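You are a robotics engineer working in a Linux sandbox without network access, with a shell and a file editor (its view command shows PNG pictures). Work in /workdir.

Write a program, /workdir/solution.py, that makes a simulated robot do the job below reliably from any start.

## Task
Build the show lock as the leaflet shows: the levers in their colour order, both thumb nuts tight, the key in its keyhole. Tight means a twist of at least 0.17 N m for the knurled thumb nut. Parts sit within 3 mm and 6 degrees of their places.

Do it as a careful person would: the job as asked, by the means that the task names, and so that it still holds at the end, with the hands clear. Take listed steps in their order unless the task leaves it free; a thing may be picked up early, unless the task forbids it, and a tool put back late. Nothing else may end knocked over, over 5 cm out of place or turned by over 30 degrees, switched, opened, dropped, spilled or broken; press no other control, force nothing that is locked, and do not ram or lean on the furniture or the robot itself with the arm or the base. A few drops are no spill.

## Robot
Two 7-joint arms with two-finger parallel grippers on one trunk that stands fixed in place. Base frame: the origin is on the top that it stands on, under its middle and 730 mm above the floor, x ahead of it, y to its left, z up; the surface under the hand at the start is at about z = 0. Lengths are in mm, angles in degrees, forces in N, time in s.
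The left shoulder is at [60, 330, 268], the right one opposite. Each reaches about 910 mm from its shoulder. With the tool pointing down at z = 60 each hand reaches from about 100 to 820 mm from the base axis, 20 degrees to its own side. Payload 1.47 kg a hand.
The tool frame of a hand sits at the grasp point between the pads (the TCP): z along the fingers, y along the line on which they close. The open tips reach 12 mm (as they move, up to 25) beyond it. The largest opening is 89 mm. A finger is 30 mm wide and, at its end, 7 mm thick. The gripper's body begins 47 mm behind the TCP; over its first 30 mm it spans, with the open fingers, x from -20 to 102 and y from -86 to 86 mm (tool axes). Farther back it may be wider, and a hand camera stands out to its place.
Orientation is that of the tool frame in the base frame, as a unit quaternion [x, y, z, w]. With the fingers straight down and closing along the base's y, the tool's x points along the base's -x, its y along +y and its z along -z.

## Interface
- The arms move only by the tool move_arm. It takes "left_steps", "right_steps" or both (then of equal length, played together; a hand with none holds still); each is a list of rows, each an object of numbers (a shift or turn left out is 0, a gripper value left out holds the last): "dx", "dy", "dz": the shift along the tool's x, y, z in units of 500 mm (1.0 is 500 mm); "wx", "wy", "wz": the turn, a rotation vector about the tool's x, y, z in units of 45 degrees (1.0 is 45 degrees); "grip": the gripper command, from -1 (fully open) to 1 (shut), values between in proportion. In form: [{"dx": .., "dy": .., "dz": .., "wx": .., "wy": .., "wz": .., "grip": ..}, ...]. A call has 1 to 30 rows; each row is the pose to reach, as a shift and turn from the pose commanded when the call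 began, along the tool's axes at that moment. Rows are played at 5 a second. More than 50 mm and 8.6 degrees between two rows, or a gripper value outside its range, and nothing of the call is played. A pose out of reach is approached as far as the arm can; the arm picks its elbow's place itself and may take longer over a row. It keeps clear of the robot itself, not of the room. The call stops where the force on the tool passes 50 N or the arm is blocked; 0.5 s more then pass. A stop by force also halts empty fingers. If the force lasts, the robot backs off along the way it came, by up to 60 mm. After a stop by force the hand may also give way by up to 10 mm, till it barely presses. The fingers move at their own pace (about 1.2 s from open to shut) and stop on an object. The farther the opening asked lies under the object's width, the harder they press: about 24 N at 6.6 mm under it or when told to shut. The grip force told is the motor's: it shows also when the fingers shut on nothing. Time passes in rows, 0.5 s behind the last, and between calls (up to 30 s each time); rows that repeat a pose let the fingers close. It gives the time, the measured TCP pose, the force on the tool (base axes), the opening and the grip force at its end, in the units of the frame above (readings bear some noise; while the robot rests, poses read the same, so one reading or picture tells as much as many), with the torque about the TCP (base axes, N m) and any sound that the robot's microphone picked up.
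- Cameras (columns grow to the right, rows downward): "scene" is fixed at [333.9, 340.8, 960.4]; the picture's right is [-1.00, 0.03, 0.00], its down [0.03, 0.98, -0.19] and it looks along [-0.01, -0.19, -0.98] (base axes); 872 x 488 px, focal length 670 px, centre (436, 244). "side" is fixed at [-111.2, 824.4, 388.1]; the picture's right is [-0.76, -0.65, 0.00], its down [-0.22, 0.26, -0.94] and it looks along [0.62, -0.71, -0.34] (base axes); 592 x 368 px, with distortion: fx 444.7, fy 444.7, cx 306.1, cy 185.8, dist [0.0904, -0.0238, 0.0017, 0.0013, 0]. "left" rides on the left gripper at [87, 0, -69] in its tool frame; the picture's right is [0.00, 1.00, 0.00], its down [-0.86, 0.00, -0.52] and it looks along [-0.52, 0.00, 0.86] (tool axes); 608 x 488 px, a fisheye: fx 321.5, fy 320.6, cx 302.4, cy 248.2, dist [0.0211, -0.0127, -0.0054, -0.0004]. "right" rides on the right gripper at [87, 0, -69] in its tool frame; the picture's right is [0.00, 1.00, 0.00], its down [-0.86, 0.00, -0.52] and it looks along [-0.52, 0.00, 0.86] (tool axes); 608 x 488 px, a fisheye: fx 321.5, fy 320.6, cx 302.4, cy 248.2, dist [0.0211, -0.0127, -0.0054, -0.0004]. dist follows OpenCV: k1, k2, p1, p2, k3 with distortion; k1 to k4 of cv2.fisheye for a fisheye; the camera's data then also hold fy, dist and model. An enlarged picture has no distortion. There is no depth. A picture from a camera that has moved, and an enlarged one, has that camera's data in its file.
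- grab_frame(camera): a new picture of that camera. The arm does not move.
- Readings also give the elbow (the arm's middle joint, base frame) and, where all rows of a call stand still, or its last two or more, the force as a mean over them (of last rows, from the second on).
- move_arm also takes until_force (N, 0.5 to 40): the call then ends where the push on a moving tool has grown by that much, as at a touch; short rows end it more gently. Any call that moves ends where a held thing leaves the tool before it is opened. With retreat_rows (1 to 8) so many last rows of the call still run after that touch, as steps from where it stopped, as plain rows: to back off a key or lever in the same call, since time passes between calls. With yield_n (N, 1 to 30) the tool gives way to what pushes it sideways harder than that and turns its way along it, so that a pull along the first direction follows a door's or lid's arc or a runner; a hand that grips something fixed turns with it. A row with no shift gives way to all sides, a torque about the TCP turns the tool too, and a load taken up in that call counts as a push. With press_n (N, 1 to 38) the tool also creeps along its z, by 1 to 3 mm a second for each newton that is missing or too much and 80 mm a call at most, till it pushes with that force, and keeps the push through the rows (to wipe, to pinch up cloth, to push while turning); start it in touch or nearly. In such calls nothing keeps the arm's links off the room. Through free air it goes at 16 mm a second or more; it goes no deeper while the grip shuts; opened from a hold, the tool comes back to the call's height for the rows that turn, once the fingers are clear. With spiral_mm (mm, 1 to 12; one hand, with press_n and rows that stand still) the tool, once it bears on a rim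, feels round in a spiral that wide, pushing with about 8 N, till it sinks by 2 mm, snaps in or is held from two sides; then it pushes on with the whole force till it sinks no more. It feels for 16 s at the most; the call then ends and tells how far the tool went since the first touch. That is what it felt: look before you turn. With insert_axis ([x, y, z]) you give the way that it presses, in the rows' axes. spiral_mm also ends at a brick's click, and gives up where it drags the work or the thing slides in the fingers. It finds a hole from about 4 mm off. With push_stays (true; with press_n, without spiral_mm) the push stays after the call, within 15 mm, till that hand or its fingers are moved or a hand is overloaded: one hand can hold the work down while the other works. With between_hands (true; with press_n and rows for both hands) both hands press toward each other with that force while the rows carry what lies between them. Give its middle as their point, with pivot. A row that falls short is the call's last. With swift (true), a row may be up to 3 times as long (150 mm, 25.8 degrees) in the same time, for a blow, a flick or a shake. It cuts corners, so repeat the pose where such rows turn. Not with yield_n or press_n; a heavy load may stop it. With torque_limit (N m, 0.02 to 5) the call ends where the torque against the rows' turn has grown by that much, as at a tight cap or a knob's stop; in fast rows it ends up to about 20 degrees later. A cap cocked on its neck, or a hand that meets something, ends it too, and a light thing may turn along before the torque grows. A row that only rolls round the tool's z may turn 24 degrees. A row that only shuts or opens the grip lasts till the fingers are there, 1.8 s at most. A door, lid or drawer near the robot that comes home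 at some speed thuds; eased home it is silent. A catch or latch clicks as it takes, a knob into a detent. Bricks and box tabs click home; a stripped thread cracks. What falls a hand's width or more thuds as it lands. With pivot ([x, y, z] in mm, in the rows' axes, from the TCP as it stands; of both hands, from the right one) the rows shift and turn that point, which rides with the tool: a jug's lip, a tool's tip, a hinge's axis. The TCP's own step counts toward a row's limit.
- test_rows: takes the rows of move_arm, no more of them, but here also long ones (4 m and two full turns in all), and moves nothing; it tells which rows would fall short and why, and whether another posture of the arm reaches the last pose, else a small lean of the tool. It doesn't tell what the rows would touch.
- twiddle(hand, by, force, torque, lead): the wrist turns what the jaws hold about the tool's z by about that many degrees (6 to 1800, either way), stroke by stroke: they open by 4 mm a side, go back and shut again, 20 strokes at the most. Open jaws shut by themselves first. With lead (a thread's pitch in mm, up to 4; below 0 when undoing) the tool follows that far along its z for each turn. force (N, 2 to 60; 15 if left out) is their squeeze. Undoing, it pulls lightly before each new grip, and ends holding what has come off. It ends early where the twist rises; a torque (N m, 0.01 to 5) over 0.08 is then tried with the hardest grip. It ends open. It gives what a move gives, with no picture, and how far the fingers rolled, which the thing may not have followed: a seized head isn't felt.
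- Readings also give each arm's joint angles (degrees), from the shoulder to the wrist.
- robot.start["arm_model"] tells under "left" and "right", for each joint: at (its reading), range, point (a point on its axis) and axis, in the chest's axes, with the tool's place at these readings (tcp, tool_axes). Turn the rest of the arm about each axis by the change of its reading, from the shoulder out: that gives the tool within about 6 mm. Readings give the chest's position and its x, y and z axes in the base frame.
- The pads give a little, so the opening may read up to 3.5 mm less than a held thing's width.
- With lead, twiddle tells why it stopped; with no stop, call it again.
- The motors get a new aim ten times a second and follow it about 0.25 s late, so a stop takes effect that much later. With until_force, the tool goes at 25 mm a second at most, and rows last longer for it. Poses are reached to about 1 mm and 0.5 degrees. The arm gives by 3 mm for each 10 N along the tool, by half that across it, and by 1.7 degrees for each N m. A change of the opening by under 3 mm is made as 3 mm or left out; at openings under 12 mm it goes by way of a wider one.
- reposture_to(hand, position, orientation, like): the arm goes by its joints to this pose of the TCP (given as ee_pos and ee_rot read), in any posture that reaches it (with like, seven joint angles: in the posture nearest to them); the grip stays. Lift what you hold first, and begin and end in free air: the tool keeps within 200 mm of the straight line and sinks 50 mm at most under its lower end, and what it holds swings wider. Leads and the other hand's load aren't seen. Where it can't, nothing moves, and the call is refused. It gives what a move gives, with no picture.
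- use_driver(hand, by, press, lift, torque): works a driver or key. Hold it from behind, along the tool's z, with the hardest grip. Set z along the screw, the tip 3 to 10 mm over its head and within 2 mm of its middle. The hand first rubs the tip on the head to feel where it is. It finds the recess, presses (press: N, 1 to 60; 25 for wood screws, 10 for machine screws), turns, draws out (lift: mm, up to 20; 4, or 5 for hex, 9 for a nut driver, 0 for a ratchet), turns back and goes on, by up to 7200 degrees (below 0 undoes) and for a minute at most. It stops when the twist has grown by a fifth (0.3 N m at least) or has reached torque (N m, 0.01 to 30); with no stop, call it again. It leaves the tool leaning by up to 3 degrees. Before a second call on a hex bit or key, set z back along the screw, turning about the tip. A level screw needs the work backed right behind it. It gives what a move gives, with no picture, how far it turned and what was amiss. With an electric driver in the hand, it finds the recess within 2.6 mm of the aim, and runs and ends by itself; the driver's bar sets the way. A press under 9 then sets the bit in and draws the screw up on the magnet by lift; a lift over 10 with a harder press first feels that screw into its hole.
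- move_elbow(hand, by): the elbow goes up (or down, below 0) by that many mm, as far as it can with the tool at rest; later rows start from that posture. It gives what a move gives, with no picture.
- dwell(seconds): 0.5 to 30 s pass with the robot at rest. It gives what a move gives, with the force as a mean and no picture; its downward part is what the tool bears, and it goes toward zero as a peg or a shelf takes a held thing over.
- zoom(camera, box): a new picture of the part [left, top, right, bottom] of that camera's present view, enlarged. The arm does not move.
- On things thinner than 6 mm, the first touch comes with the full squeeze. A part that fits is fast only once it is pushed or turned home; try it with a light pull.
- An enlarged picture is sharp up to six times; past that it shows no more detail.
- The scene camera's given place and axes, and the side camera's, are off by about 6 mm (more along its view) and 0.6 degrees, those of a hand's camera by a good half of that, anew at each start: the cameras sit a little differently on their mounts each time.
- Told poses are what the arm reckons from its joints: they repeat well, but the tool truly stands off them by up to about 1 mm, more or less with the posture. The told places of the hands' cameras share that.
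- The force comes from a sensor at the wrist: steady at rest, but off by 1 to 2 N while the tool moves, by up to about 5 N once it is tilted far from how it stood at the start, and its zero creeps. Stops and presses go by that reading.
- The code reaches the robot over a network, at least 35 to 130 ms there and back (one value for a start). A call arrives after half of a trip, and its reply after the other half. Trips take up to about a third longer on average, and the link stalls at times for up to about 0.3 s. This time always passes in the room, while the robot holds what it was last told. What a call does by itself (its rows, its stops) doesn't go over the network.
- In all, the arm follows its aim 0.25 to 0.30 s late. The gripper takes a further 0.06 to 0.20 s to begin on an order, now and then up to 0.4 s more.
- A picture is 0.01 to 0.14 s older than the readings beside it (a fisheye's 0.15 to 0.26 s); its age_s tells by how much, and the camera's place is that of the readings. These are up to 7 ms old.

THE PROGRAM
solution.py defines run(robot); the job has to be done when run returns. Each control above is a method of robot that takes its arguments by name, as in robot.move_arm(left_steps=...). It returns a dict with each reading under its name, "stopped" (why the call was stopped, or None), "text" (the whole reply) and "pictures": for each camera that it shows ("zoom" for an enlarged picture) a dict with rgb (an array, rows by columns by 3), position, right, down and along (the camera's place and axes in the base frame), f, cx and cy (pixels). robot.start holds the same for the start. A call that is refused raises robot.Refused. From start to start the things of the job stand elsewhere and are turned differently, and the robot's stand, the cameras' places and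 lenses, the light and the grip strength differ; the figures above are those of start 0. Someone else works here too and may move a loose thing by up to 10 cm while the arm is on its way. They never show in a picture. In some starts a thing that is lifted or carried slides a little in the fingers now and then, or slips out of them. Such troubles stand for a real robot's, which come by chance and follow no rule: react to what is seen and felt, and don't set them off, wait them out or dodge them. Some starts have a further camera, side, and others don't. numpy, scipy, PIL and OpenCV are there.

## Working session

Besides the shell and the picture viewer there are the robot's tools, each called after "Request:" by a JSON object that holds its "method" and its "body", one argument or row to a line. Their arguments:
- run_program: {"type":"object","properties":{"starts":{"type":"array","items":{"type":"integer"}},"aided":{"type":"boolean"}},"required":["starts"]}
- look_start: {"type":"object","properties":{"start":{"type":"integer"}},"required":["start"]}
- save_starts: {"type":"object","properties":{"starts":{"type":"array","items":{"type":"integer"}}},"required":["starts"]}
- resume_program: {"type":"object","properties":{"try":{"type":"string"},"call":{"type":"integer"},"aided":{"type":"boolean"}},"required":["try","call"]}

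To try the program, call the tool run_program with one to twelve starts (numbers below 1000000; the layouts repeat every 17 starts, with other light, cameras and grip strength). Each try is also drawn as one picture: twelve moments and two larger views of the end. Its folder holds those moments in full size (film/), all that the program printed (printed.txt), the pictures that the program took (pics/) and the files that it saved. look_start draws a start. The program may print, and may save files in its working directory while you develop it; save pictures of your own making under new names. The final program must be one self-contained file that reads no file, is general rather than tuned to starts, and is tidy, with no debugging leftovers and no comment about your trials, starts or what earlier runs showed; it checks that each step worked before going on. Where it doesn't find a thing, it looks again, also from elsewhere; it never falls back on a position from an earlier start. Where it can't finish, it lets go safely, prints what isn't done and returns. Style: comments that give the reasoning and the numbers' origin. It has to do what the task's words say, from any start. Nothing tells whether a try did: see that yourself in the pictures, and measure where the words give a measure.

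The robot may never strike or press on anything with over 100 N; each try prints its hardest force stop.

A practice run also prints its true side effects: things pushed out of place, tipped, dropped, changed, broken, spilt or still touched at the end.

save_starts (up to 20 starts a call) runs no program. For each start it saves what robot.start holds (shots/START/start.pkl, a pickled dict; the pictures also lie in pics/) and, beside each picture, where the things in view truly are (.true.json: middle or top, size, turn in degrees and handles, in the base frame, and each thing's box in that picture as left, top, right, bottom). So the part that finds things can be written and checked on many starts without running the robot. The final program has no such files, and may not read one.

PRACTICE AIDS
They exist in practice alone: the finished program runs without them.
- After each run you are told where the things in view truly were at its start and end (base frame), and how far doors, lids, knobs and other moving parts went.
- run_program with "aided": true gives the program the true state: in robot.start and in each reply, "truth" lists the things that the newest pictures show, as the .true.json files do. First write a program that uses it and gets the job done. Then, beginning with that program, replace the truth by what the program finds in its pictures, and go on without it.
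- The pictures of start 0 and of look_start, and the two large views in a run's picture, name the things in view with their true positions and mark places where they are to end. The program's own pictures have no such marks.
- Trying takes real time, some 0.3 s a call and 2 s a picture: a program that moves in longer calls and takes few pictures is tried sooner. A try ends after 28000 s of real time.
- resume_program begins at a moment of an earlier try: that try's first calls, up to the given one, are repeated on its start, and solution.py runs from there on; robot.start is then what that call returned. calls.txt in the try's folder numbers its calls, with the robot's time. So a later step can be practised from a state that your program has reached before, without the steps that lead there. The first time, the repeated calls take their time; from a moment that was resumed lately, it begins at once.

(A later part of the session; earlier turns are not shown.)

```bash
cd /workdir; cat src/60_bench.py
```

```text
# ---------------------------------------------------------------------------------------
# Finding things
# ---------------------------------------------------------------------------------------

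# Spots that the left camera looks down on, with the wrist's twist. The first six cover the
# table; the others show it again from other sides.
LOOKOUTS = [(300, 180, 135), (270, 400, 135), (470, 370, 135), (470, 140, 135), (430, -70, 90),
            (250, -40, 135), (250, 130, -120), (350, -120, -90), (430, 120, -120),
            (420, 330, -120), (290, 340, -120), (330, 230, 90)]
SURE = 0.68    # wrong shapes and wrong turns score under 0.6, right ones over 0.75
LIKELY = 0.55  # enough for a thing that is expected just there


class Bench:
    """Knows where everything is, and looks again when it does not."""

    def __init__(self, robot):
        readings = dict(robot.start)
        self.left, self.right = Arm(robot, "left", readings), Arm(robot, "right", readings)
        self.arms, self.active = (self.left, self.right), self.right
        self.case = Part("case", CASE, "black", (7000, 19000))
        self.block = Part("key's block", BLOCK, "wood", (1200, 3800))
        self.parts = parts_in_order()
        self.key, self.levers = self.parts[-1], [p for p in self.parts if p.shape is LEVER]
        self.ribs = {}
        self.held = None    # the grip on the part in the active hand
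        self.ending = None  # how that part is to go in
        self.case_lost = False
        self.current, self.done = self.case, []
        # The arms' feet, and the camera's post between them.
        self.map = TableMap([(self.left.shoulder[:2], 62), (self.right.shoulder[:2], 62),
                             ((0, 0), 52)])
        self.chance = np.random.default_rng(0)

    # --- what is known

    def where(self, part):
        return self.case.pose @ part.pose if part.seated else part.pose

    def things(self, but=None):
        """Shapes and poses of all that is known."""
        return [(p.shape, self.where(p)) for p in [self.case, self.block, *self.parts]
                if p is not but and p.pose is not None]

    def hiders(self, but=None):
        """Those that hide what is behind them; the cover is clear."""
        return [(shape, T) for shape, T in self.things(but) if shape is not COVER]

    def ribs_and_things(self, but=None):
        return self.things(but) + [(RIB, T) for T in self.ribs.values()]

    def note(self, part, T):
        if part.flips and T[2, 2] < -0.5:
            T = T @ pose(z=2 * part.shape.centre[2], pitch=180)
        part.pose, part.last_seen = T, apply(T, part.shape.centre)
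        if part.shape is LEVER and abs(T[2, 3] - 18) < 1 and lean_of(T) < 2:
            self.ribs[part] = raised(T, -T[2, 3])

    # --- the arms

    def park(self, arm):
        if arm is self.left:
            # Its shoulder bulges to one side; swung round, it lets the right hand near its foot.
            arm.retire(55, swung=True)
        else:
            arm.retire(-25)

    def use(self, arm):
        """One arm works at a time; the other waits off to its side."""
        if arm is not self.active:
            self.park(self.active)
            self.active = arm
        if not self.held:
            arm.unwind()
        if not arm.calibrated and self.case.pose is not None:
            self.calibrate(arm)

    def calibrate(self, arm):
        """Finds the camera's true place: only from there does the case seem to keep still."""
        told, seen = [], []
        # Were the case always in mid-picture, its turn could not be told from the camera's.
        for twist, dx, dy in ((140, 50, 0), (70, 0, 50), (0, 50, -50), (-70, 0, -50), (-140, 50, 50)):
            spots = [(self.case.pose[:3, 3] + [side * dx, side * dy, 30], 250, twist, tilt)
                     for tilt, side in ((-10, 1), (-10, -1), (-28, 1), (10, -1))]
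            if any(arm.aim(*spot) for spot in spots):
                view = arm.look_closely(apply(self.case.pose, CASE.corners), 14)
                start = search(CASE, view, [self.case.pose @ pose(yaw=a) for a in (-2, 0, 2)], 20)[0]
                found = self.fit_case(view.nearer_and_farther(CASE, start, range(-14, 15, 2)), view,
                                      (20, 20, 20, 2, 2, 5))
                if found.score > SURE:
                    told.append(view.told)
                    seen.append(inv(view.pose) @ found.pose)

        def misfit(v):
            # A degree counts as 2 mm. The last terms: the case stands on the table, and the
            # camera is within some 4 mm and 0.4 degrees of its told place.
            fix, case = step(v[:6]), self.case.pose @ step(v[6:])
            return np.concatenate([between(case, T @ fix @ S) * [1, 1, 1, 2, 2, 2]
                                   for T, S in zip(told, seen)]
                                  + [[0.3 * case[2, 3]], 0.04 * v[:3], 0.4 * v[3:6]])

        while len(told) >= 3:
            solved = least_squares(misfit, np.zeros(12))
            errors = np.abs(solved.fun[:6 * len(told)])
            if errors.max() < 1.2:
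                arm.fix, arm.calibrated = step(solved.x[:6]), True
                return self.note(self.case, self.case.pose @ step(solved.x[6:]))
            del told[errors.argmax() // 6], seen[errors.argmax() // 6]
        raise self.lose_case(f"the {arm.side} camera could not be calibrated on the case")

    # --- searching

    def scan(self, arm, wanted):
        """Looks for the wanted things, upright, from where the arm is."""
        view = arm.look()
        if arm.calibrated:
            self.map.add(view)
        for part in wanted:
            for spot in patches(view, part):
                taken = any(np.linalg.norm(apply(T, shape.centre)[:2] - spot[:2]) < 14
                            for shape, T in self.things() if shape not in (CASE, COVER))
                if part.pose is None and not taken:
                    close = arm.look_closely(spot[None], 1.25 * part.shape.radius + 10)
                    found = recognise(part, close, spot)
                    if found.score > SURE:
                        self.note(part, found.pose)

    def tour(self, lookouts):
        """Takes the left camera over one spot after another."""
        for x, y, twist in lookouts:
            self.use(self.left)
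            if self.left.aim(np.array([x, y, 0.0]), 380, twist, -28):
                yield

    def look_round(self, point, distance, apart_from=None):
        """Takes the camera to one side of the point after another, never twice to the same spot."""
        arm = self.active
        for twist in sorted((130, 50, 0, -50, -130), key=lambda t: abs(t - arm.polar(arm.pose)[3])):
            twist += self.chance.uniform(-15, 15)
            tilts = (-20, 0, -35, 20) if apart_from is None else (-5, -20, 20)
            if any(arm.aim(point, distance, twist, tilt, apart_from) for tilt in tilts):
                yield

    def survey(self, wanted, at_least):
        for n, _ in enumerate(self.tour(LOOKOUTS), 1):
            self.scan(self.left, [p for p in wanted if p.pose is None])
            if n >= at_least and all(p.pose is not None for p in wanted):
                break
        for shape, T in self.ribs_and_things():
            self.map.explain(shape, T)

    def find(self, part):
        """Looks for a thing that is not where it was: first about there, then everywhere."""
        part.pose = None
        if part is self.key and self.find_key_in_block():
            return
        last = np.r_[LOOKOUTS[0][:2], 0] if part.last_seen is None else part.last_seen * [1, 1, 0]
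        lookouts = sorted(LOOKOUTS, key=lambda spot: np.linalg.norm(spot[:2] - last[:2]))
        for n, _ in enumerate(chain(self.look_round(last, 300), self.tour(lookouts))):
            if self.hunt(part, last, thorough=n > 0):
                return
        raise Trouble(f"the {part.name} is nowhere to be seen")

    def hunt(self, part, last, thorough):
        """Looks for a part that may have fallen, from where the arm is."""
        arm, known, guesses = self.active, self.ribs_and_things(part), []
        lookalikes = [(p.shape, self.where(p)) for p in self.parts
                      if p.colour == part.colour and p.pose is not None]
        spots = patches(arm.look(), part, lookalikes, fallen=True)
        # The case's board can pass for copper or brass, so patches on it get a turn of their own.
        spots = sorted(spots, key=lambda spot: np.linalg.norm(spot - last))
        on_case = CASE.contains(apply(inv(self.case.pose), np.reshape(spots, (-1, 3))) * [1, 1, 0] + UP)
        spots = [*islice(compress(spots, ~on_case), 3), *islice(compress(spots, on_case), 2)]
        if part.shape in (COVER, KEY) and np.linalg.norm(last - self.case.pose[:3, 3]) < 90:
            # If these drop into their places, the one's colour is lost and the other stands on end.
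            T = self.case.pose @ part.seat
            view = arm.look_closely(apply(T, part.shape.corners), 10)
            shape = view.model(part.shape, T)
            starts = search(shape, view, [T @ pose(yaw=a) for a in range(-12, 13, 3)], 8, 3)
            guesses.append((best_fit(shape, starts, [view], [5] * 6, 2.5, self.hiders(part)), view))
            spots.append(apply(T, part.shape.centre))
        elif thorough and part.shape is not LEVER and np.linalg.norm(arm.pose[:2, 3] - last[:2]) < 200:
            # On another part of its own colour it makes no patch.
            spots.append(last + [0, 0, FLOOR])
        for spot in spots:
            view = arm.look_closely(spot[None], 1.6 * part.shape.radius + 14)
            found = recognise_fallen(part, view, spot, known, level=True)
            if found.score < SURE + 0.1 and thorough and np.linalg.norm(spot - last) < 120:
                found = max(found, recognise_fallen(part, view, spot, known, level=False),
                            key=lambda f: f.score)
            guesses.append((found, view))
        return any(found.score > LIKELY and self.confirm(part, found.pose, view)
                   for found, view in sorted(guesses, key=lambda guess: -guess[0].score))

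    def confirm(self, part, T, first):
        """One picture tells the ray on which a part lies, a second from aside how far along."""
        arm, shape, centre = self.active, part.shape, apply(T, part.shape.centre)
        if any(p is not part and p.shape is shape and p.pose is not None and shape is not LEVER
               and np.linalg.norm(apply(self.where(p), shape.centre) - centre) < 12 for p in self.parts):
            return False
        starts = first.nearer_and_farther(shape, T, range(-24, 25, 3))
        for _ in islice(self.look_round(centre, 200, first.eye), 3):
            second = arm.look_closely(np.vstack([apply(U, shape.corners) for U in starts]), 5)
            T, score = best_fit(shape.whole, starts, [first, second], [9] * 6, 2.5, self.hiders(part))
            # A shape that has only latched on to the edges of another thing is sunk in that thing.
            core = apply(T, shape.whole.points - 1.5 * shape.whole.outward)
            sunk = max(other.contains(apply(inv(U), core)).mean() for other, U in self.things(part))
            if score > SURE and sunk < 0.25:
                self.note(part, shape.settled(T))
                return True
        return False

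    def lose_case(self, why):
        self.case_lost = True
        return Trouble(why)

    def find_case(self):
        """With parts in it the case's colour is no guide, but it cannot have gone far."""
        arm, (x, y), yaw = self.active, self.case.pose[:2, 3], yaw_of(self.case.pose)
        for _ in self.look_round(np.array([x, y, 0]), 340):
            view, starts = arm.look(), []
            for dx, dy in product((-75, 0, 75), repeat=2):
                poses = [pose(x + dx, y + dy, 0, yaw + a) for a in np.arange(-80, 81, 2.5)]
                starts += search(CASE, view, poses, 40, 2)
            found = max((self.fit_case([T], view, (9, 9, 5, 0.5, 0.5, 5)) for T in starts),
                        key=lambda f: f.score)
            if found.score > SURE:
                self.case_lost = False
                return self.note(self.case, found.pose)
        raise Trouble("the case is nowhere to be seen")

    def find_key_in_block(self):
        """That is where it waits, and where it falls back to if it slips early."""
        for _ in range(2):
            if self.block.pose is None:
                self.find(self.block)
            for _ in islice(self.look_round(apply(self.block.pose, KEY.centre), 230), 3):
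                if self.look_at_key(self.active):
                    return True
            if self.look_at_loose(self.active, self.block):
                return False
            self.block.pose = None
        return False

    # --- measuring

    def look_at_key(self, arm):
        """Measures the key in its block, which shows its turn better than it does itself."""
        corners = np.vstack([BLOCK.corners, apply(KEY_IN_BLOCK, KEY.corners)])
        view = arm.look_closely(apply(self.block.pose, corners), 8)
        if not self.measure_loose(self.block, view):
            return False
        T = self.block.pose @ KEY_IN_BLOCK
        found = fit(view.model(KEY, T), T, [view], (1, 1, 1, 2, 2, 5), 2.5, self.hiders(self.key))
        if found.score > LIKELY:
            self.note(self.key, T)
        return found.score > LIKELY

    def look_at_loose(self, arm, part):
        """Measures a loose part from close by; False if it has gone."""
        if part is self.key and self.block.pose is not None and np.allclose(
                part.pose, self.block.pose @ KEY_IN_BLOCK):
            return self.look_at_key(arm)
        return self.measure_loose(part, arm.look_closely(apply(part.pose, part.shape.corners), 10))

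    def measure_loose(self, part, view):
        T, shape = part.pose, view.model(part.shape, part.pose)
        middle = pose(*apply(T, shape.centre))
        turned = [middle @ pose(yaw=a) @ inv(middle) @ T for a in (-3, 0, 3)]
        found = best_fit(shape, [T] + search(shape, view, turned, 8, 2), [view],
                         lying_freedom(part.shape), 2.5, self.hiders(part))
        if found.score > LIKELY + 0.05:
            self.note(part, found.pose)
        return found.score > LIKELY + 0.05

    def fit_case(self, starts, view, freedom, held=()):
        # The cover's own edges would be taken for those of the walls below it.
        contents = [(p.shape, starts[0] @ p.pose) for p in self.parts if p.seated]
        return best_fit(CASE, starts, [view], freedom, 2, contents + list(held))

    def look_at_case(self, arm, held=()):
        """Measures the case with this arm's camera, from where the arm is."""
        view, freedom = arm.look(), (3, 3, 0.15, 0.1, 0.1, 2)
        T = pose(*self.case.pose[:2, 3], 0, yaw_of(self.case.pose))
        found = self.fit_case([T], view, freedom, held)
        if found.score < SURE:
            starts = search(CASE, view, [T @ pose(yaw=a) for a in range(-8, 9, 2)], 15, 3)
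            found = self.fit_case([found.pose] + starts, view, freedom, held)
        if found.score < LIKELY:
            raise self.lose_case("the case is not where it was")
        self.note(self.case, found.pose)

    def look_at_seated(self, arm, part):
        """The part's pose in the case, or None if it is not about where it is expected."""
        T = self.where(part)
        view = arm.look_closely(apply(T, part.shape.corners), 8)
        shape = view.model(part.shape, T)
        # A nut can only be higher or lower on its stud, and the key may lean toward its bit.
        freedom = {NUT: (0.3, 0.3, 4, 0.5, 0.5, 1), KEY: (1, 1, 1, 3, 3, 3)}.get(
            part.shape, (2, 2, 0.5, 0.5, 0.5, 3))
        options = [view], freedom, 2, self.hiders(part)
        leans = (0, 2, 4, 6) if part is self.key else (0,)
        found = best_fit(shape, [T @ pose(roll=lean) for lean in leans], *options)
        if found.score < SURE:
            starts = search(shape, view, [T @ pose(yaw=a) for a in range(-12, 13, 3)], 8, 3)
            found = best_fit(shape, [found.pose] + starts, *options)
        return inv(self.case.pose) @ found.pose if found.score > LIKELY else None

    def look_at_held(self, arm, part, grip, lifted=True):
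        """The grip as it really is; the pads fix three of its six freedoms.

        One picture hardly tells x from z. Before the lift z is known, as the part still lies
        there; after it, what changes is that the part sinks or swings.
        """
        T = arm.pose @ inv(grip.pose)
        view = arm.look_closely(apply(T, part.shape.corners), 7)
        shape, pads = view.model(part.shape, T), grip.pose @ pose(z=tip_reach(grip.width) - 6)
        spin = 6 if part.shape.radius < 20 or part.shape is COVER else 0.7
        freedom = (0.2, 0.4, 2, 0.5, 1.5, spin) if lifted else (2, 0.5, 0.3, 0.7, 0.5, spin)
        options = dict(others=self.hiders(part), axes=pads)
        found = fit(shape, T, [view], freedom, 2, **options)
        if found.score < SURE or np.abs(between(T @ pads, found.pose @ pads))[:3].max() > 1.5:
            slides = product((-3, 0, 3), (0, 3, 6) if lifted else (0,), (-20, -10, 0, 10, 20))
            slid = [T @ pads @ pose(x, 0, z, pitch=pitch) @ inv(pads) for x, z, pitch in slides]
            other = best_fit(shape, slid, [view], (1, 0.5, 5 if lifted else 0.3, 0.5, 8, spin),
                             **options)
            found = other if other.score > found.score + 0.08 else found
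        if found.score < 0.45:
            raise Trouble(f"the {part.name} is not in the fingers as it should be")
        return grip._replace(pose=inv(found.pose) @ arm.pose)
```

```bash
cd /workdir; cat src/65_plan.py
```

```text
# ---------------------------------------------------------------------------------------
# Planning: which arm, which grip, and by way of which place
# ---------------------------------------------------------------------------------------

LATCH_OUT = 13.0  # the latch goes in this far out, so that the fingers stay outside the wall
SLACK = 10.0      # the fingers come down this much wider than the part
SNUG = 5.0        # or this much, where there is no more room
CLUTTER = 18.0    # the rests are this high; few other things on the mat are higher

Plan = namedtuple("Plan", "cost arm grip gap target", defaults=(None,))


def hover(T):
    """Where the hand waits and looks: 115 mm off, partly above and partly behind."""
    return raised(T @ pose(z=-69), 46)


def lift(part, T):
    """The way up with a part, slowly off its rest; the key has to leave its block as well."""
    return raised(T, 12), raised(T, 46 if part.shape is KEY else 13), hover(T)


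def pushing(grip, out):
    """The shut fingers, leaning as in that grip, with their edge this far from the latch's nose."""
    # The nose, at y = -6, meets the middle of one finger, 16 mm above its tip.
    return downward(51 + out, -2.5, 20, 0, 180 - lean_of(grip.pose)) @ pose(-15, 0, 16 - tip_reach(0))


def release(arm, part, grip):
    """The best attitude in which to let a held part go: cost, pose, and its pose at rest.

    Best is to end upright, with little to topple and little to fall once the hand is down.
    """
    shape, hand = part.shape, apply(grip.pose, hand_points(grip.width + SNUG))
    attitudes = [np.eye(4)] + [pose(pitch=180)] * part.flips
    attitudes += [downward(0, 0, 0, 0, tilt) @ inv(grip.pose) for tilt in range(-70, 61, 5)]
    options = []
    for T in attitudes:
        if 180 - lean_of(T @ grip.pose) < arm.most_tilt:
            down = shape.settles(-T[2, :3])
            low = min(shape.lowest(T), apply(T, hand)[:, 2].min())
            cost = part.off_upright(down) / 3 + angle(-T[2, :3], down) / 8 + shape.lowest(T) - low
            T = pose(*-apply(T, shape.centre)[:2], -low) @ T
            options.append((cost, T, down))
    cost, T, down = min(options, key=lambda option: option[0])
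    return cost, T, shape.laid(T, down)


class Planner(Bench):
    def endings(self, part):
        """Every way to put the part in that leaves the hand room."""
        # The grips are made to fit the inside of the case; only the key's lean over it.
        room = self.map.room([(shape, T) for shape, T in self.things(part) if part is self.key
                              or np.linalg.norm((T - self.case.pose)[:2, 3]) > 70], 0)
        for arm, grip, turn in product(self.arms, part.grips, part.turns):
            target = part.seat @ pose(LATCH_OUT * (part.shape is LATCH), yaw=turn)
            T = self.case.pose @ target @ grip.pose
            if room(apply(T, hand_points(grip.width))) >= 2:
                cost = 1.5 * arm.strain(T) + grip.penalty + 4 * part.failures(T)
                yield Plan(cost, arm, grip, grip.width + SNUG, target)

    def approaches(self, part):
        """Returns a function: the ways in which the arms can come at the part with a grip."""
        room, wary = (self.map.room(self.ribs_and_things(part), height) for height in (CLUTTER, 45))

        def ways(grip):
            T = part.pose @ grip.pose
            # Shutting a little too far shows whether anything else would be caught as well.
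            if lean_of(T) < 122 or room(apply(T, hand_points(max(0, grip.width - 2)))) < 0:
                return []
            options = []
            for slack, tightness in ((SLACK, 0), (SNUG, 2)) if grip.width else ((0, 0),):
                points = hand_points(grip.width + slack)
                points = np.vstack([apply(T @ pose(z=-back), points) for back in (0, 15, 40)])
                if (margin := room(points)) >= 0:
                    options.append((16 / (2 + margin) + tightness + 4 * (wary(points) < 0), slack))
            if not options:
                return []
            cost, slack = min(options)
            return [Plan(cost + 8 * part.failures(T) + arm.strain(T) + 3 * (arm is not self.active),
                         arm, grip, grip.width + slack) for arm in self.arms if arm.strain(T) < np.inf]
        return ways

    def can_work(self, arm, part, T, gap):
        """The robot keeps clear of its own left foot, so toward that a little must be to spare."""
        toward = self.left.shoulder[:2] - T[:2, 3]
        if np.linalg.norm(toward) < 220 and abs(arm.gap - gap) > 3.5:
            # Reach is tested with the fingers as they stand.
            arm.set_gap(gap)
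        return arm.reaches(hover(T), T, pose(*2 * unit(toward)) @ T, *lift(part, T))

    def first_in_reach(self, part, plans, stations):
        """The cheapest plan whose stations, each a pose and a gap, its arm can reach."""
        plans, tested = sorted((p for p in plans if p.cost < np.inf), key=lambda p: p.cost), {}
        for arm in dict.fromkeys(p.arm for p in plans):
            self.use(arm)
            for plan in [p for p in plans if p.arm is arm][:150]:
                for T, gap in stations(plan):
                    key = arm.side, (np.round(T, 2) + 0.0).tobytes()
                    if key not in tested:
                        tested[key] = self.can_work(arm, part, T, gap)
                    if not tested[key]:
                        break
                else:
                    return plan
        return None

    def plan(self, part):
        """How to take the part, if it can be; without a target it has to be moved first."""
        def at_part(plan):
            return [(part.pose @ plan.grip.pose, plan.gap)]

        def at_case(plan):
            push = self.case.pose @ part.seat @ pushing(plan.grip, LATCH_OUT + 5), 0
            return ([(self.case.pose @ plan.target @ plan.grip.pose, plan.grip.width + SNUG)]
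                    + [push] * (part.shape is LATCH))

        ways, endings = self.approaches(part), list(self.endings(part))
        direct = [way._replace(cost=way.cost + ending.cost, target=ending.target)
                  for ending in endings for way in ways(ending.grip) if way.arm is ending.arm]
        self.ending = self.first_in_reach(part, direct, lambda plan: at_part(plan) + at_case(plan))
        if self.ending:
            return self.ending
        self.ending = self.first_in_reach(part, endings, at_case)
        if not self.ending:
            raise Trouble(f"no arm can reach the place of the {part.name}")
        moves = []
        for grip in chain(part.pinch_grips(), part.turners):
            moves += [way._replace(cost=way.cost + grip.penalty + release(way.arm, part, grip)[0])
                      for way in ways(grip)]
        return self.first_in_reach(part, moves, at_part)

    def plan_drag(self, part, goal):
        """Where to set the shut fingers on the part, to draw it along to that pose."""
        ways, room = self.approaches(part), self.map.room(self.ribs_and_things(part), CLUTTER)
        track = [part.pose @ step(share * between(part.pose, goal)) for share in (0, 0.5, 1)]
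        plans = [way._replace(cost=way.cost + grip.penalty) for grip in part.presses()
                 if min(room(apply(T @ grip.pose, hand_points(0))) for T in track) >= 0
                 for way in ways(grip)]
        return self.first_in_reach(part, plans, lambda p: [(T @ p.grip.pose, 0) for T in track[::2]])

    def ways_out(self, part):
        """Poses close by at which a hemmed-in part would lie more in the open, the best first."""
        room = self.map.room(self.ribs_and_things(part), CLUTTER)
        points = apply(part.pose, part.shape.whole.points)

        def openness(v):
            return self.chance.uniform(0, 4) + sum(
                min(margin, 8) + 8 * (margin >= 0) for share, up in product((0.3, 0.6, 1), (1, 4, 10))
                for margin in [room(points + share * v + [0, 0, up])])

        shifts = [apply(pose(yaw=a), [length, 0, 0]) for a in range(0, 360, 30) for length in (15, 30)]
        return [pose(*v) @ part.pose for v in sorted(shifts, key=openness, reverse=True)[:4]]

    def free_place(self, arm, part):
        """Where on the mat this arm can let the part go, and how the part will lie there."""
        room, grip, then = self.map.room(self.ribs_and_things(part), 45), self.held, self.ending
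        _, T, resting = release(arm, part, grip)
        tool, next_tool = T @ grip.pose, resting @ then.grip.pose
        points = [apply(U, part.shape.points[::6]) * [1, 1, 0] for U in (T, resting)]
        # What stands about may be taller than assumed, so the wrist keeps well above it.
        hand = hand_points(grip.width + SLACK)
        points.append(apply(tool, hand) - np.outer(hand[:, 2] < -120, 60 * UP))
        upright = lean_of(resting) < 10
        if upright:
            points.append(apply(next_tool, hand_points(then.grip.width + SLACK)))
        points, options = np.vstack(points).clip((-np.inf, -np.inf, 0)), []
        for x, y in product(range(160, 480, 20), range(-140, 500, 20)):
            if room(np.array([[x, y, 0]])) == 14 and self.map.on_mat(np.array([[x, y + 90, 0]])):
                for place in (pose(x, y, 0, yaw) for yaw in range(0, 360, 30)):
                    margin = room(apply(place, points))
                    if margin >= 4 and (cost := arm.strain(place @ tool)) < np.inf:
                        cost += 24 / margin + 4 * part.failures(place, within=50)
                        cost += then.arm.strain(place @ next_tool if upright else place @ tool)
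                        # Both arms are at ease from 230 mm off the left foot.
                        cost += max(0, 230 - np.linalg.norm((x, y) - self.left.shoulder[:2])) / 10
                        options.append((cost + np.linalg.norm((place - arm.pose)[:2, 3]) / 300, place))
        for _, place in sorted(options, key=lambda option: option[0])[:60]:
            if arm.reaches(hover(place @ tool), place @ tool):
                part.failed.append(place)
                return place @ T, place @ resting
        raise Trouble(f"there is no free place for the {part.name}")
```

```bash
cd /workdir; cat src/70_build.py
```

```text
# ---------------------------------------------------------------------------------------
# Building
# ---------------------------------------------------------------------------------------

TWIST = 0.25  # N m; asked for is 0.17, and the wrist's reading errs a little
ATTEMPTS = 30  # for each part; fewer if the same thing keeps going wrong


def misplacement(part, T):
    """How far (mm, degrees) a pose in the case is from the part's place."""
    centre = part.shape.centre
    spin = wrap(yaw_of(T) - yaw_of(part.seat), part.period) if part.period else 0
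    return np.linalg.norm(apply(T, centre) - apply(part.seat, centre)), np.hypot(spin, lean_of(T))


def in_place(part, T):
    """The task allows 3 mm and 6 degrees; a quarter of that is left for errors of measuring."""
    distance, turn = misplacement(part, T)
    return distance < 2.25 and turn < 4.5


def on_its_way(part, T):
    """Whether a part at this pose in the case can be got home without lifting it again."""
    if part.shape is LATCH:
        return (np.abs(between(part.seat @ pose(8), T)) < (10, 2.5, 2.5, 8, 5, 5)).all()
    if part.shape is NUT:
        return lean_of(T) < 10 and (np.abs((T - part.seat)[:3, 3]) < (2.5, 2.5, 16)).all()
    if part.shape is LEVER:
        return (np.abs(between(part.seat @ pose(-21), T @ pose(-21))) < (2, 2, 1.5, 5, 5, 12)).all()
    return in_place(part, T)


class Builder(Planner):
    # --- handling

    def check_grip(self, arm, part, grip):
        # The pads give, so the opening may read up to 3.5 mm less than the width.
        if not max(grip.width - 4.5, 1) < arm.gap < grip.width + 2.5:
            raise Trouble(f"the fingers do not hold the {part.name} as they should")

    def reach_down(self, arm, part, T):
        arm.move(T @ pose(z=-50))
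        if arm.feel(T @ pose(z=-6), stride=5) > 3:
            raise Trouble(f"the fingers met something above the {part.name}")
        arm.settle(T)

    def come_to(self, part, plan):
        """Hovers by the part and measures it; False if the plan no longer holds."""
        arm, planned = plan.arm, part.pose
        self.use(arm)
        arm.set_gap(plan.gap)
        arm.travel(hover(planned @ plan.grip.pose))
        arm.rest()
        if not self.look_at_loose(arm, part):
            part.pose = None
            return False
        T = part.pose @ plan.grip.pose
        part.failed.append(T)
        return np.abs(between(planned, part.pose)).max() < 12 and self.can_work(arm, part, T, plan.gap)

    def take(self, part, plan):
        arm, grip, T = plan.arm, plan.grip, part.pose @ plan.grip.pose
        part.fumbles += 1
        self.reach_down(arm, part, T)
        low = part.shape.lowest(part.pose)
        if low < 2 and apply(T, hand_points(grip.width))[:, 2].min() < low + 0.5:
            # A thin part leaves no margin for the arm's own error, so the tips feel for the table.
            arm.feel(raised(arm.pose, -1.5), force=3, stride=0.7)
        arm.set_gap(0)
        held = grip._replace(pose=inv(part.pose) @ arm.pose)
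        self.check_grip(arm, part, held)
        # A pinch may hide the part, but to be set down elsewhere it need not be measured.
        with suppress(*[Trouble] * (plan.target is None)):
            held = self.look_at_held(arm, part, held, lifted=False)
        self.held, part.last_seen, part.pose = held, apply(part.pose, part.shape.centre), None
        off, up, away = lift(part, arm.pose)
        arm.run(arm.line(off, 6) + arm.line(up, start=off) + arm.line(away, start=up))
        self.check_grip(arm, part, self.held)
        part.failed.pop()
        part.fumbles = 0

    def drag(self, part, goals):
        """Draws a part along under the shut fingers, whose rubber holds better than its bed."""
        for goal in goals:
            if plan := self.plan_drag(part, goal):
                break
        else:
            part.pose = None
            raise Trouble(f"no arm can get at the {part.name}")
        arm, shift, part.fumbles = plan.arm, goal @ inv(part.pose), 0
        if self.come_to(part, plan):
            T = part.pose @ plan.grip.pose
            part.last_seen, part.pose = apply(goal, part.shape.centre), None
            arm.move(T @ pose(z=-50))
            arm.feel(T @ pose(z=2), stride=5)
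            arm.play([arm.pose] * 3 + arm.line(shift @ arm.pose, 3), press_n=4)
            self.withdraw(arm)

    def withdraw(self, arm):
        clear = arm.pose @ pose(z=-30)
        arm.run(arm.line(clear, 10) + arm.line(hover(arm.pose), start=clear))

    def let_go(self, arm, part):
        # The key's bow is 26 mm wide, and must not catch should it turn.
        arm.set_gap(34 if part is self.key else self.held.width + SNUG)
        self.held = None
        self.withdraw(arm)

    def put_down(self, arm, part):
        T, resting = self.free_place(arm, part)
        tool = T @ self.held.pose
        arm.travel(hover(tool))
        arm.move(raised(tool, 30))
        arm.feel(raised(tool, -1.5), stride=3)
        self.note(part, resting)
        self.let_go(arm, part)

    def measure(self, arm, part, slack):
        """Measures part and case from one spot, so that the camera's errors cancel.

        Low in the case less of the part shows, so there a change within slack counts as none.
        """
        arm.rest()
        self.check_grip(arm, part, self.held)
        seen, corners = self.look_at_held(arm, part, self.held), part.shape.corners
        if np.abs(apply(self.held.pose @ inv(seen.pose), corners) - corners).max() > slack:
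            self.held = seen
        slide = between(self.ending.grip.pose, self.held.pose)
        if part is not self.key and (np.abs(slide[[0, 2]]).max() > 4.5 or abs(slide[4]) > 8):
            raise Trouble(f"the {part.name} has slid too far in the fingers")
        self.look_at_case(arm, [(part.shape, arm.pose @ inv(self.held.pose))])

    def insert(self, arm, part, target):
        """Lowers the held part into the case until it is down at its place."""
        def tool(height):
            return self.case.pose @ raised(target, height) @ self.held.pose

        def height():
            return (arm.pose - tool(0))[2, 3]

        above = part.entry - target[2, 3]
        arm.travel(tool(max(above + 45, CARRY - 20 - tool(0)[2, 3])))
        self.measure(arm, part, 0)
        arm.move(tool(above + 15))
        arm.feel(tool(above), stride=4)
        # Fingers that reach below a lever must stop short of the next; it drops the rest.
        end = max(-1.5, 0.5 - apply(self.held.pose, hand_points(self.held.width))[:, 2].min())
        down = max(0, end) + part.snag / 2 + 0.3
        if part.shape is NUT:
            # It slips 5 mm onto its stud before the thread begins.
            end, down = STUD_TOP - 8 - target[2, 3], STUD_TOP - 2 - target[2, 3]
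        # Bevels need a firmer push, but that would turn a long part in the fingers.
        push = 10 if part.shape.radius < 25 else 4
        part.failed.append(tool(0))
        # The camera looks along the tool's x, and so judges that direction worst.
        for attempt, (dx, dy) in enumerate(((0, 0), (0, 0), (1, 0), (-1, 0), (0, 1), (0, -1))):
            self.measure(arm, part, 0.3 if attempt else 1.0)
            arm.settle(pose(*tool(0)[:3, :2] @ (dx, dy)) @ tool(above))
            for force in (4, push, push):
                before = height()
                arm.feel(raised(arm.pose, end - before), force)
                if not end + 2.5 < height() < before - 0.5:
                    break
            if height() < down:
                part.failed.pop()
                return self.check_grip(arm, part, self.held)
            arm.move(raised(arm.pose, above - height()), 8)
        raise Trouble(f"the {part.name} does not go in")

    def push_latch(self, arm, part):
        """Slides the latch home with the edge of the shut fingers."""
        start, home = (self.case.pose @ part.seat @ pushing(self.ending.grip, out)
                       for out in (LATCH_OUT + 5, 0))
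        arm.set_gap(0)
        arm.travel(hover(start))
        self.reach_down(arm, part, start)
        arm.feel(home, force=8)
        part.pose = part.seat
        arm.move(start, 10)
        self.withdraw(arm)

    def comb(self, arm, part):
        """Lines up all the levers on the pivot, by closing the fingers to just over their width."""
        def tool():
            T = self.case.pose @ part.seat @ self.ending.grip.pose
            return raised(T, FLOOR + 3.5 + tip_reach(31) - T[2, 3])

        # 39 mm is all that fits beside the latch. It takes in levers up to 5 degrees out.
        arm.set_gap(39)
        arm.travel(hover(tool()))
        arm.rest()
        self.look_at_case(arm)
        arm.settle(raised(tool(), RIM - FLOOR))
        arm.feel(raised(arm.pose, FLOOR - RIM), force=3)
        arm.set_gap(31.5)
        arm.set_gap(37)
        part.pose = part.seat
        self.withdraw(arm)

    def tighten(self, arm, part):
        """Runs the nut down its stud, some six turns, until the wrist feels the twist."""
        if not self.held:
            T = self.where(part) @ self.ending.grip.pose
            arm.set_gap(self.ending.grip.width + SLACK)
            arm.travel(hover(T))
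            self.reach_down(arm, part, T)
        # From here on the nut must not be lifted, as the case would come along.
        self.held = None
        for _ in range(6):
            stopped = arm.call("twiddle", hand=arm.side, by=1800, force=15, torque=TWIST,
                               lead=1.0)["stopped"]
            if stopped:
                break
        if "torque asked" not in (stopped or ""):
            raise Trouble(f"the nut did not get tight ({stopped})")
        self.withdraw(arm)

    # --- the steps of the leaflet

    def bring(self, part):
        """Takes the part into the case, or at least to a better place on the table."""
        if part.pose is None:
            self.find(part)
        T = inv(self.case.pose) @ part.pose
        if self.ending and on_its_way(part, T):
            if part.shape is LEVER and misplacement(part, T)[1] > 5:
                return self.drag(part, [self.case.pose @ part.seat])
            part.pose, part.seated = T, True
            return self.use(self.ending.arm)
        plan = self.plan(part) if part.fumbles < 3 else None
        if plan is None:
            return self.drag(part, self.ways_out(part))
        if not self.come_to(part, plan):
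            return
        self.take(part, plan)
        if plan.target is None:
            return self.put_down(plan.arm, part)
        self.insert(plan.arm, part, plan.target)
        part.pose, part.seated = plan.target, True
        if part.shape is not NUT:
            self.let_go(plan.arm, part)

    def inspect(self, part):
        """Where the part is in the case, if it can be seen. Bad news has to be seen twice."""
        arm, seen = self.active, None
        arm.rest()
        for _ in chain([None], self.look_round(apply(self.where(part), part.shape.centre), 200)):
            self.look_at_case(arm)
            found = self.look_at_seated(arm, part)
            if found is not None and (in_place(part, found) or seen is not None):
                return found
            seen = seen if found is None else found
        return seen

    def install(self, part):
        """One attempt at a part; True once it is seen to be in its place."""
        if not part.seated:
            self.bring(part)
        if not part.seated:
            return False
        if part.shape is LATCH:
            self.push_latch(self.active, part)
        if part.shape is NUT:
            self.tighten(self.active, part)
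        # The last lever hides the others, which may have been turned a little meanwhile.
        if part.shape is LEVER and (part is self.levers[-1] or misplacement(part, part.pose)[1] > 2):
            self.comb(self.active, part)
        seen = self.inspect(part)
        if seen is not None and in_place(part, seen):
            part.pose = seen
            return True
        part.last_seen = apply(self.where(part), part.shape.centre)
        if seen is None or part.shape is not NUT:
            part.pose, part.seated = None, False
        raise Trouble(f"the {part.name} is not to be seen in its place")

    def back_off(self, part):
        """Gets the hand up, whatever has happened. It only opens if that drops nothing."""
        arm = self.active
        arm.call("dwell", seconds=1.0)
        if self.held and arm.gap < 1:
            part.last_seen = apply(arm.pose @ inv(self.held.pose), part.shape.centre)
            self.held, part.pose, part.seated = None, None, False
        if not self.held and arm.readings[arm.side + "_grip_force"] > 1:
            arm.set_gap(arm.gap + SNUG)
        # Close to the robot's own body, a leaning hand may only get out along its fingers.
        for back in (0, 40):
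            if arm.pose[2, 3] < CARRY - 20:
                T = arm.pose @ pose(z=-back)
                arm.play(arm.line(T, 15) + arm.line(raised(T, CARRY - T[2, 3]), 15, T))

    def recover(self, part):
        """Ends with the case found and the hands empty."""
        self.back_off(part)
        if self.case_lost:
            self.find_case()
        if self.held:
            self.put_down(self.active, part)

    def persist(self, action, part):
        """Tries until the action succeeds, starting afresh after any trouble."""
        self.current, troubles, troubled = part, Counter(), False
        for _ in range(ATTEMPTS):
            try:
                if troubled:
                    self.recover(part)
                troubled = False
                if action(part):
                    return
            except Trouble as trouble:
                troubled = True
                troubles[str(trouble)] += 1
                if troubles[str(trouble)] > ATTEMPTS / 5:
                    raise
                print(f"Another attempt is needed: {trouble}.")
        raise Trouble(f"{ATTEMPTS} attempts at the {part.name} have failed")

    def get_bearings(self, case):
        if case.pose is None:
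            self.survey([case], 1)
        if case.pose is None:
            raise Trouble("the case is nowhere to be seen")
        self.use(self.left)
        self.survey([self.block, *self.parts[:-1]], 6)
        # The empty case shows the most edges, so the other camera is calibrated now as well.
        self.use(self.right)
        return True

    def assemble(self):
        for part in self.parts:
            if part not in self.done:
                self.persist(self.install, part)
                self.done.append(part)

    def stand_down(self):
        """Sets down whatever is still held, if need be just where it is, and clears the hands."""
        arm = self.active
        with suppress(Trouble):
            self.recover(self.current)
        with suppress(Trouble):
            if self.held:
                arm.feel(raised(arm.pose, -arm.pose[2, 3]), stride=5)
                self.let_go(arm, self.current)
        with suppress(Trouble):
            self.park(self.active)


def run(robot):
    builder = Builder(robot)
    try:
        builder.persist(builder.get_bearings, builder.case)
        builder.assemble()
        print("The lock is built.")
    except Trouble as trouble:
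        missing = ", ".join(part.name for part in builder.parts if part not in builder.done)
        print(f"Giving up: {trouble}. Not done: {missing}.")
    builder.stand_down()
```

```bash
cd /workdir; cat src/20_shapes.py src/25_parts.py src/35_colour.py
```

```text
# ---------------------------------------------------------------------------------------
# Shapes: stacks of prisms, whose edges are matched with the pictures
# ---------------------------------------------------------------------------------------

def arc(x, y, r, a0=0.0, a1=360.0):
    a = np.radians(np.linspace(a0, a1, int(abs(a1 - a0) / 7.5) + 2))
    return np.c_[x + r * np.cos(a), y + r * np.sin(a)]


def rect(x0, x1, y0, y1, r=0.0):
    return np.vstack([arc(x1 - r, y0 + r, r, -90, 0), arc(x1 - r, y1 - r, r, 0, 90),
                      arc(x0 + r, y1 - r, r, 90, 180), arc(x0 + r, y0 + r, r, 180, 270)])


def outline(*pieces):
    return np.vstack(pieces).astype(float)


def keyhole(x, y, r, width, length):
    """A round hole with a slot that runs toward -y."""
    a = np.degrees(np.arcsin(width / 2 / r))
    return outline(arc(x, y, r, a - 90, 270 - a),
                   [x - width / 2, y - length], [x + width / 2, y - length])


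def at_height(points, z):
    return np.c_[points, np.full(len(points), z)]


def rim_edges(line, z, spacing):
    """Rows of point, tangent, outward normal and 1, which marks an edge as sharp."""
    sides = np.roll(line, -1, 0) - line
    lengths = np.linalg.norm(sides, axis=1)
    ends = np.cumsum(lengths)
    count = max(12, int(ends[-1] / spacing))
    s = (np.arange(count) + 0.5) * ends[-1] / count
    i = np.searchsorted(ends, s)
    t = sides[i] / lengths[i, None]
    xy = line[i] + t * (s - ends[i] + lengths[i])[:, None]
    return np.c_[at_height(xy, z), at_height(t, 0), at_height(t[:, ::-1] * [1, -1], 0), np.ones(count)]


def side_edges(line, z0, z1, spacing):
    """The same for lines up the sides; a blunt one shows only to an eye that grazes it."""
    line = line[np.linalg.norm(np.roll(line, -1, 0) - line, axis=1) > 1e-6]
    after = unit(np.roll(line, -1, 0) - line)
    before = np.roll(after, 1, 0)
    bend = np.linalg.norm(after - before, axis=1) / 2
    rest = np.c_[np.tile([0, 0, 1], (len(line), 1)),
                 at_height(unit(after + before)[:, ::-1] * [1, -1], 0), np.where(bend > 0.25, 1, bend)]
    return np.vstack([np.c_[at_height(line, z), rest] for z in np.arange(z0 + 0.4, z1, spacing)])


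# Outlines run anticlockwise. edges names those that show well from above: top, foot, sides.
Prism = namedtuple("Prism", "outer z0 z1 holes edges frame", defaults=((), "top", np.eye(4)))


class Shape:
    CELL = 0.25

    def __init__(self, *prisms, spacing=1.0):
        self.prisms, self.spacing = prisms, spacing
        self.blocks = [apply(p.frame, np.vstack([at_height(p.outer, p.z0), at_height(p.outer, p.z1)]))
                       for p in prisms]
        self.corners = np.vstack(self.blocks)
        self.low, self.high = self.corners.min(0), self.corners.max(0)
        self.centre = (self.low + self.high) / 2
        self.radius = np.linalg.norm(self.corners - self.centre, axis=1).max()
        self._sample_edges()
        self._fill_cells()

    def _sample_edges(self):
        found = [np.zeros((0, 13))]
        for p in self.prisms:
            holes = [h[::-1] for h in p.holes]
            rims = {"top": ([p.outer, *holes], p.z1), "foot": ([p.outer], p.z0), "under": (holes, p.z0)}
            rows = [rim_edges(line, z, self.spacing) for name, (lines, z) in rims.items()
                    if name in p.edges for line in lines]
            if "sides" in p.edges:
                rows.append(side_edges(p.outer, p.z0, p.z1, self.spacing))
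            for r in rows:
                # A probe lies just off the surface; if it can be seen, so can its edge.
                probes, R = r[:, :3] + 0.45 * r[:, 6:9] + [0, 0, 0.1], p.frame[:3, :3].T
                found.append(np.c_[apply(p.frame, r[:, :3]), r[:, 3:6] @ R, r[:, 6:9] @ R,
                                   apply(p.frame, probes), r[:, 9]])
        self.points, self.tangents, self.outward, self.probes, self.bend = np.split(
            np.vstack(found), (3, 6, 9, 12), axis=1)

    def _fill_cells(self):
        """For each cell of the plan: the heights between which there is material."""
        self.origin = self.low[:2] - 1
        width, height = ((self.high[:2] + 1 - self.origin) / self.CELL).astype(int) + 1
        self.bottom = np.full((height, width), np.inf, np.float32)
        self.top = np.full((height, width), -np.inf, np.float32)
        for p, block in zip(self.prisms, self.blocks):
            pieces = [(p.outer, p.holes, p.z0, p.z1)]
            if lean_of(p.frame) > 1:
                # A prism on its side is filled with thin upright ones, one for each of its sides.
                a, b = np.split(block, 2)
                pieces = [(q[:, :2], (), *sorted((q[0, 2], block[:, 2].mean())))
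                          for q in np.stack([a, np.roll(a, 1, 0), np.roll(b, 1, 0), b], 1)]
            for outer, holes, z0, z1 in pieces:
                mask = np.zeros((height, width), np.uint8)
                for line, value in [(outer, 1)] + [(h, 0) for h in holes]:
                    cells = np.round((line - self.origin) / self.CELL * 16).astype(np.int32)
                    cv2.fillPoly(mask, [cells], value, shift=4)
                self.bottom[mask > 0] = np.minimum(self.bottom[mask > 0], z0)
                self.top[mask > 0] = np.maximum(self.top[mask > 0], z1)

    @cached_property
    def whole(self):
        """The shape with all its edges, for when it is seen from the side or from below."""
        return Shape(*(p._replace(edges="top foot under sides") for p in self.prisms),
                     spacing=self.spacing)

    def contains(self, points):
        cells = np.round((points[..., :2] - self.origin) / self.CELL).astype(int)
        i = np.clip(cells[..., 1], 0, self.top.shape[0] - 1)
        j = np.clip(cells[..., 0], 0, self.top.shape[1] - 1)
        return (points[..., 2] > self.bottom[i, j]) & (points[..., 2] < self.top[i, j])

    def hides(self, points, eye):
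        """Which points this shape hides from the eye (both in the shape's frame)."""
        rays = eye - points
        rays[np.abs(rays) < 1e-9] = 1e-9
        a, b = (self.low - points) / rays, (self.high - points) / rays
        enter = np.maximum(np.minimum(a, b).max(1), 0)
        leave = np.minimum(np.maximum(a, b).min(1), 1)
        hidden = np.zeros(len(points), bool)
        hit = leave > enter
        t = enter[hit, None] + (leave - enter)[hit, None] * np.linspace(0.01, 0.99, 60)
        hidden[hit] = self.contains(points[hit, None] + t[..., None] * rays[hit, None]).any(1)
        return hidden

    def shows(self, eye):
        """Which of its own edge points the eye sees, and not end on."""
        rays = unit(eye - self.points)
        across = np.linalg.norm(np.cross(rays, self.tangents), axis=1)
        seen = (across > 0.3) & (np.abs((rays * self.outward).sum(1)) < 1.01 * across * self.bend[:, 0])
        seen[seen] = ~self.hides(self.probes[seen], eye)
        return seen

    @cached_property
    def balance(self):
        """Its centre of mass."""
        i, j = np.nonzero(self.top > self.bottom)
        middles = np.c_[self.origin + np.c_[j, i] * self.CELL, (self.top[i, j] + self.bottom[i, j]) / 2]
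        return np.average(middles, 0, self.top[i, j] - self.bottom[i, j])

    @cached_property
    def hull(self):
        return ConvexHull(self.corners - self.balance).equations

    def settles(self, down):
        """Which of its directions ends up pointing down if it is let go with this one down.

        It tips onto the face of its hull that lies under its centre of mass, again and again.
        """
        face = None
        while face != (face := np.argmin(self.hull[:, :3] @ down / self.hull[:, 3])):
            down = self.hull[face, :3]
        return down

    def lowest(self, T):
        return apply(T, self.corners)[:, 2].min()

    def laid(self, T, down):
        """T, turned so that this direction of the shape points down, and set on the table."""
        axis = np.cross(T[:3, :3] @ down, -UP) + [1e-9, 0, 0]
        middle = pose(*apply(T, self.centre))
        T = middle @ step(np.r_[0, 0, 0, unit(axis) * angle(T[:3, :3] @ down, -UP)]) @ inv(middle) @ T
        return raised(T, -self.lowest(T))

    def settled(self, T):
        """A measured pose, rid of small errors if it is one at rest on the table."""
        down, resting = -T[2, :3], self.settles(-T[2, :3])
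        if abs(self.lowest(T)) > 2:
            return T
        return self.laid(T, resting if angle(down, resting) < 60 / self.radius else down)


# ---------------------------------------------------------------------------------------
# The lock. The case's frame: middle of its board on the table, x toward the notched wall
# ---------------------------------------------------------------------------------------

FLOOR, RIM, COVER_TOP, STUD_TOP = 22.7, 46.7, 50.75, 62.0
PIVOT, FOLLOWER_SEAT, KEYWAY = (-22, 2), (-45, 26), (2, -27)
STUDS = (-50, -32), (50, 19.5)


def case_shape():
    wall = outline([64, -9.6], [61.1, -9.6], arc(58.7, -40.7, 2.4, 0, -90),
                   arc(-58.7, -40.7, 2.4, -90, -180), arc(-58.7, 40.7, 2.4, 180, 90),
                   arc(58.7, 40.7, 2.4, 90, 0), arc(58.7, 40.7, 5.3, 0, 90),
                   arc(-58.7, 40.7, 5.3, 90, 180), arc(-58.7, -40.7, 5.3, 180, 270),
                   arc(58.7, -40.7, 5.3, 270, 360))
    fittings = [Prism(arc(*FOLLOWER_SEAT, 9.6), FLOOR, 26.2, [arc(*FOLLOWER_SEAT, 7.8)]),
                Prism(outline(arc(*KEYWAY, 10.4, -72, 252), arc(*KEYWAY, 8.1, 247, -67)),
                      FLOOR, 26.7),
                Prism(arc(*PIVOT, 3), FLOOR, 44, edges=""),
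                Prism(arc(*PIVOT, 1.85), FLOOR, 46.5)]
    fittings += [Prism(arc(4, y, 1.15), FLOOR, 32.9) for y in (27.4, 38.6)]
    for stud in STUDS:
        fittings += [Prism(arc(*stud, 4.7), FLOOR, 46.9),
                     Prism(arc(*stud, 3), FLOOR, STUD_TOP - 1.5, edges=""),
                     Prism(arc(*stud, 2), FLOOR, STUD_TOP)]
    return Shape(Prism(rect(-84.75, 84.75, -61.75, 61.75), 0, 19.05),
                 Prism(rect(-64, 64, -46, 46, 5.3), 19.05, FLOOR, edges="foot"),
                 Prism(wall, FLOOR, RIM), Prism(rect(61.1, 64, 13.6, 25.3), FLOOR, RIM),
                 *fittings, spacing=1.5)


CASE = case_shape()
LATCH = Shape(Prism(outline([-50.85, -5.9], [-46.2, -5.9], [-46.2, -2.93], [23.15, -2.93],
                            [23.15, 2.93], [-46.2, 2.93], [-46.2, 5.9], [-50.85, 5.9]), 0, 7.65),
              Prism(outline([23.15, -6.83], [50.8, -6.83], [50.8, -5], [40.8, 6.83], [23.15, 6.83]),
                    0, 19.6), spacing=0.7)
BOLT = Shape(Prism(outline([-55.6, -7.93], arc(-19.9, -9.93, 4.95, 156, 24), [18.25, -7.93],
                           [18.25, 7.93], [-55.6, 7.93]),
                   0, 3.75, [rect(-47.17, -28.35, -3.48, 3.48, 3.47)]),
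             Prism(rect(18.25, 55.57, -10.8, 10.8), 1.4, 20.35, edges="top foot"),
             Prism(rect(19, 55, -10, 10), 0, 1.4, edges=""),
             Prism(rect(-5, -0.93, -2.35, 2.35), 0, 21.25), spacing=0.8)
FOLLOWER = Shape(Prism(arc(0, 0, 6.83), 0.4, 9.45, edges="foot"),
                 Prism(outline(arc(0, 0, 9.47, -71.3, 71.3), arc(0, 11.1, 3.05, 0, 180),
                               arc(0, 0, 9.47, 108.7, 251.3), arc(0, -11.1, 3.05, 180, 360)),
                       9.45, 16.4, edges="top foot"),
                 Prism(arc(0, 0, 6.83), 16.4, 32, [rect(-4.07, 4.07, -4.07, 4.07)]), spacing=0.5)
SLEEVE = Shape(Prism(outline(arc(0, 0, 7.46, -72.1, 252.1), arc(0, 0, 3.82, 233, -53)), 0.2, 23.1,
                     edges="top foot"), spacing=0.4)
LEVER = Shape(Prism(outline(arc(-21, 0, 8.47, 110, 250), [-4.5, -15], arc(25.9, -11.9, 3.1, -90, 0),
                            arc(25.9, 11.9, 3.1, 0, 90), [-4.5, 15]), 0, 3,
                    [arc(-21, 0, 3.48), rect(4.5, 11.45, -9.15, 5.65),
                     rect(16.5, 23.45, -9.15, 5.65)]), spacing=0.7)
COLLAR = Shape(Prism(arc(0, 0, 7.5), 0.4, 4.6, [arc(0, 0, 3.45)], "top foot"), spacing=0.4)
COVER = Shape(Prism(rect(-64, 64, -46, 46, 5.15), 0, 3.95,
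                    [arc(*FOLLOWER_SEAT, 7.8), keyhole(*KEYWAY, 4.2, 5.1, 12.55),
                     *(arc(*stud, 3.72) for stud in STUDS)], "top foot"),
              Prism(arc(-4, 10, 7), 3.95, 18.6, edges=""),
              Prism(arc(-4, 10, 8.47), 18.6, 22.05, edges="top foot"))
NUT = Shape(Prism(arc(0, 0, 7), 0, 4, [arc(0, 0, 3.36)], ""),
            Prism(arc(0, 0, 12.04), 4, 12.5, [arc(0, 0, 3.36)]),
            Prism(arc(0, 0, 11.5), 12.5, 13, [arc(0, 0, 3.86)]), spacing=0.5)
KEY = Shape(Prism(arc(0, 0, 3), 0, 53, edges="foot sides"),
            Prism(rect(-1.2, 1.2, -11.7, -2), 6, 17.5, edges=""),
            Prism(arc(0, 0, 12.9), -2, 2, [arc(0, 0, 6)], "top foot under sides",
                  pose(z=64.5, pitch=90)), spacing=0.6)

# What the parts wait on: the key in a block, each lever on a rib of the rack.
BLOCK = Shape(Prism(rect(-22, 22, -22, 22, 3.2), 0, 30, [keyhole(0, 3.85, 3.6, 3.65, 12.35)]),
              spacing=0.8)
KEY_IN_BLOCK = pose(0, 4.1, 6, roll=2)
RIB = Shape(Prism(rect(-42, 42, -30, 30), 0, 8), Prism(rect(-27, 27, -7, 7), 8, 18))


# ---------------------------------------------------------------------------------------
# Colours, which say where to look
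# ---------------------------------------------------------------------------------------

# Ranges of hue (degrees), saturation and brightness, once the mat is scaled to MAT.
MAT = np.array([96.0, 122.0, 99.0])
COLOURS = {
    "mat": ((85, 175), (0.11, 0.34), (45, 165)),
    "red": ((-15, 11), (0.45, 1), (90, 999)),
    "copper": ((11, 29), (0.5, 1), (90, 999)),
    "wood": ((20, 38), (0.28, 0.62), (95, 999)),
    "brass": ((37, 62), (0.42, 1), (75, 999)),
    "green": ((100, 160), (0.35, 1), (80, 999)),
    "blue": ((195, 240), (0.3, 1), (80, 999)),
    "purple": ((255, 310), (0.25, 1), (80, 999)),
    "steel": ((-30, 330), (0, 0.17), (125, 999)),
    "black": ((-30, 330), (0, 0.35), (0, 88)),
}


def mat_colour(rgb):
    """The mat is the one big greenish area; it tells the light and the camera's colour cast."""
    r, g, b = np.moveaxis(rgb.astype(float), -1, 0)
    return np.median(rgb[(g > 1.1 * r) & (g > 1.05 * b) & (g > 40)], axis=0)


def coloured(rgb, mat, name):
    hsv = cv2.cvtColor((rgb * (MAT / mat)).astype(np.float32), cv2.COLOR_RGB2HSV)
    hsv[..., 0] = (hsv[..., 0] + 30) % 360 - 30
    low, high = np.transpose(COLOURS[name])
    return ((hsv >= low) & (hsv <= high)).all(-1)
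```

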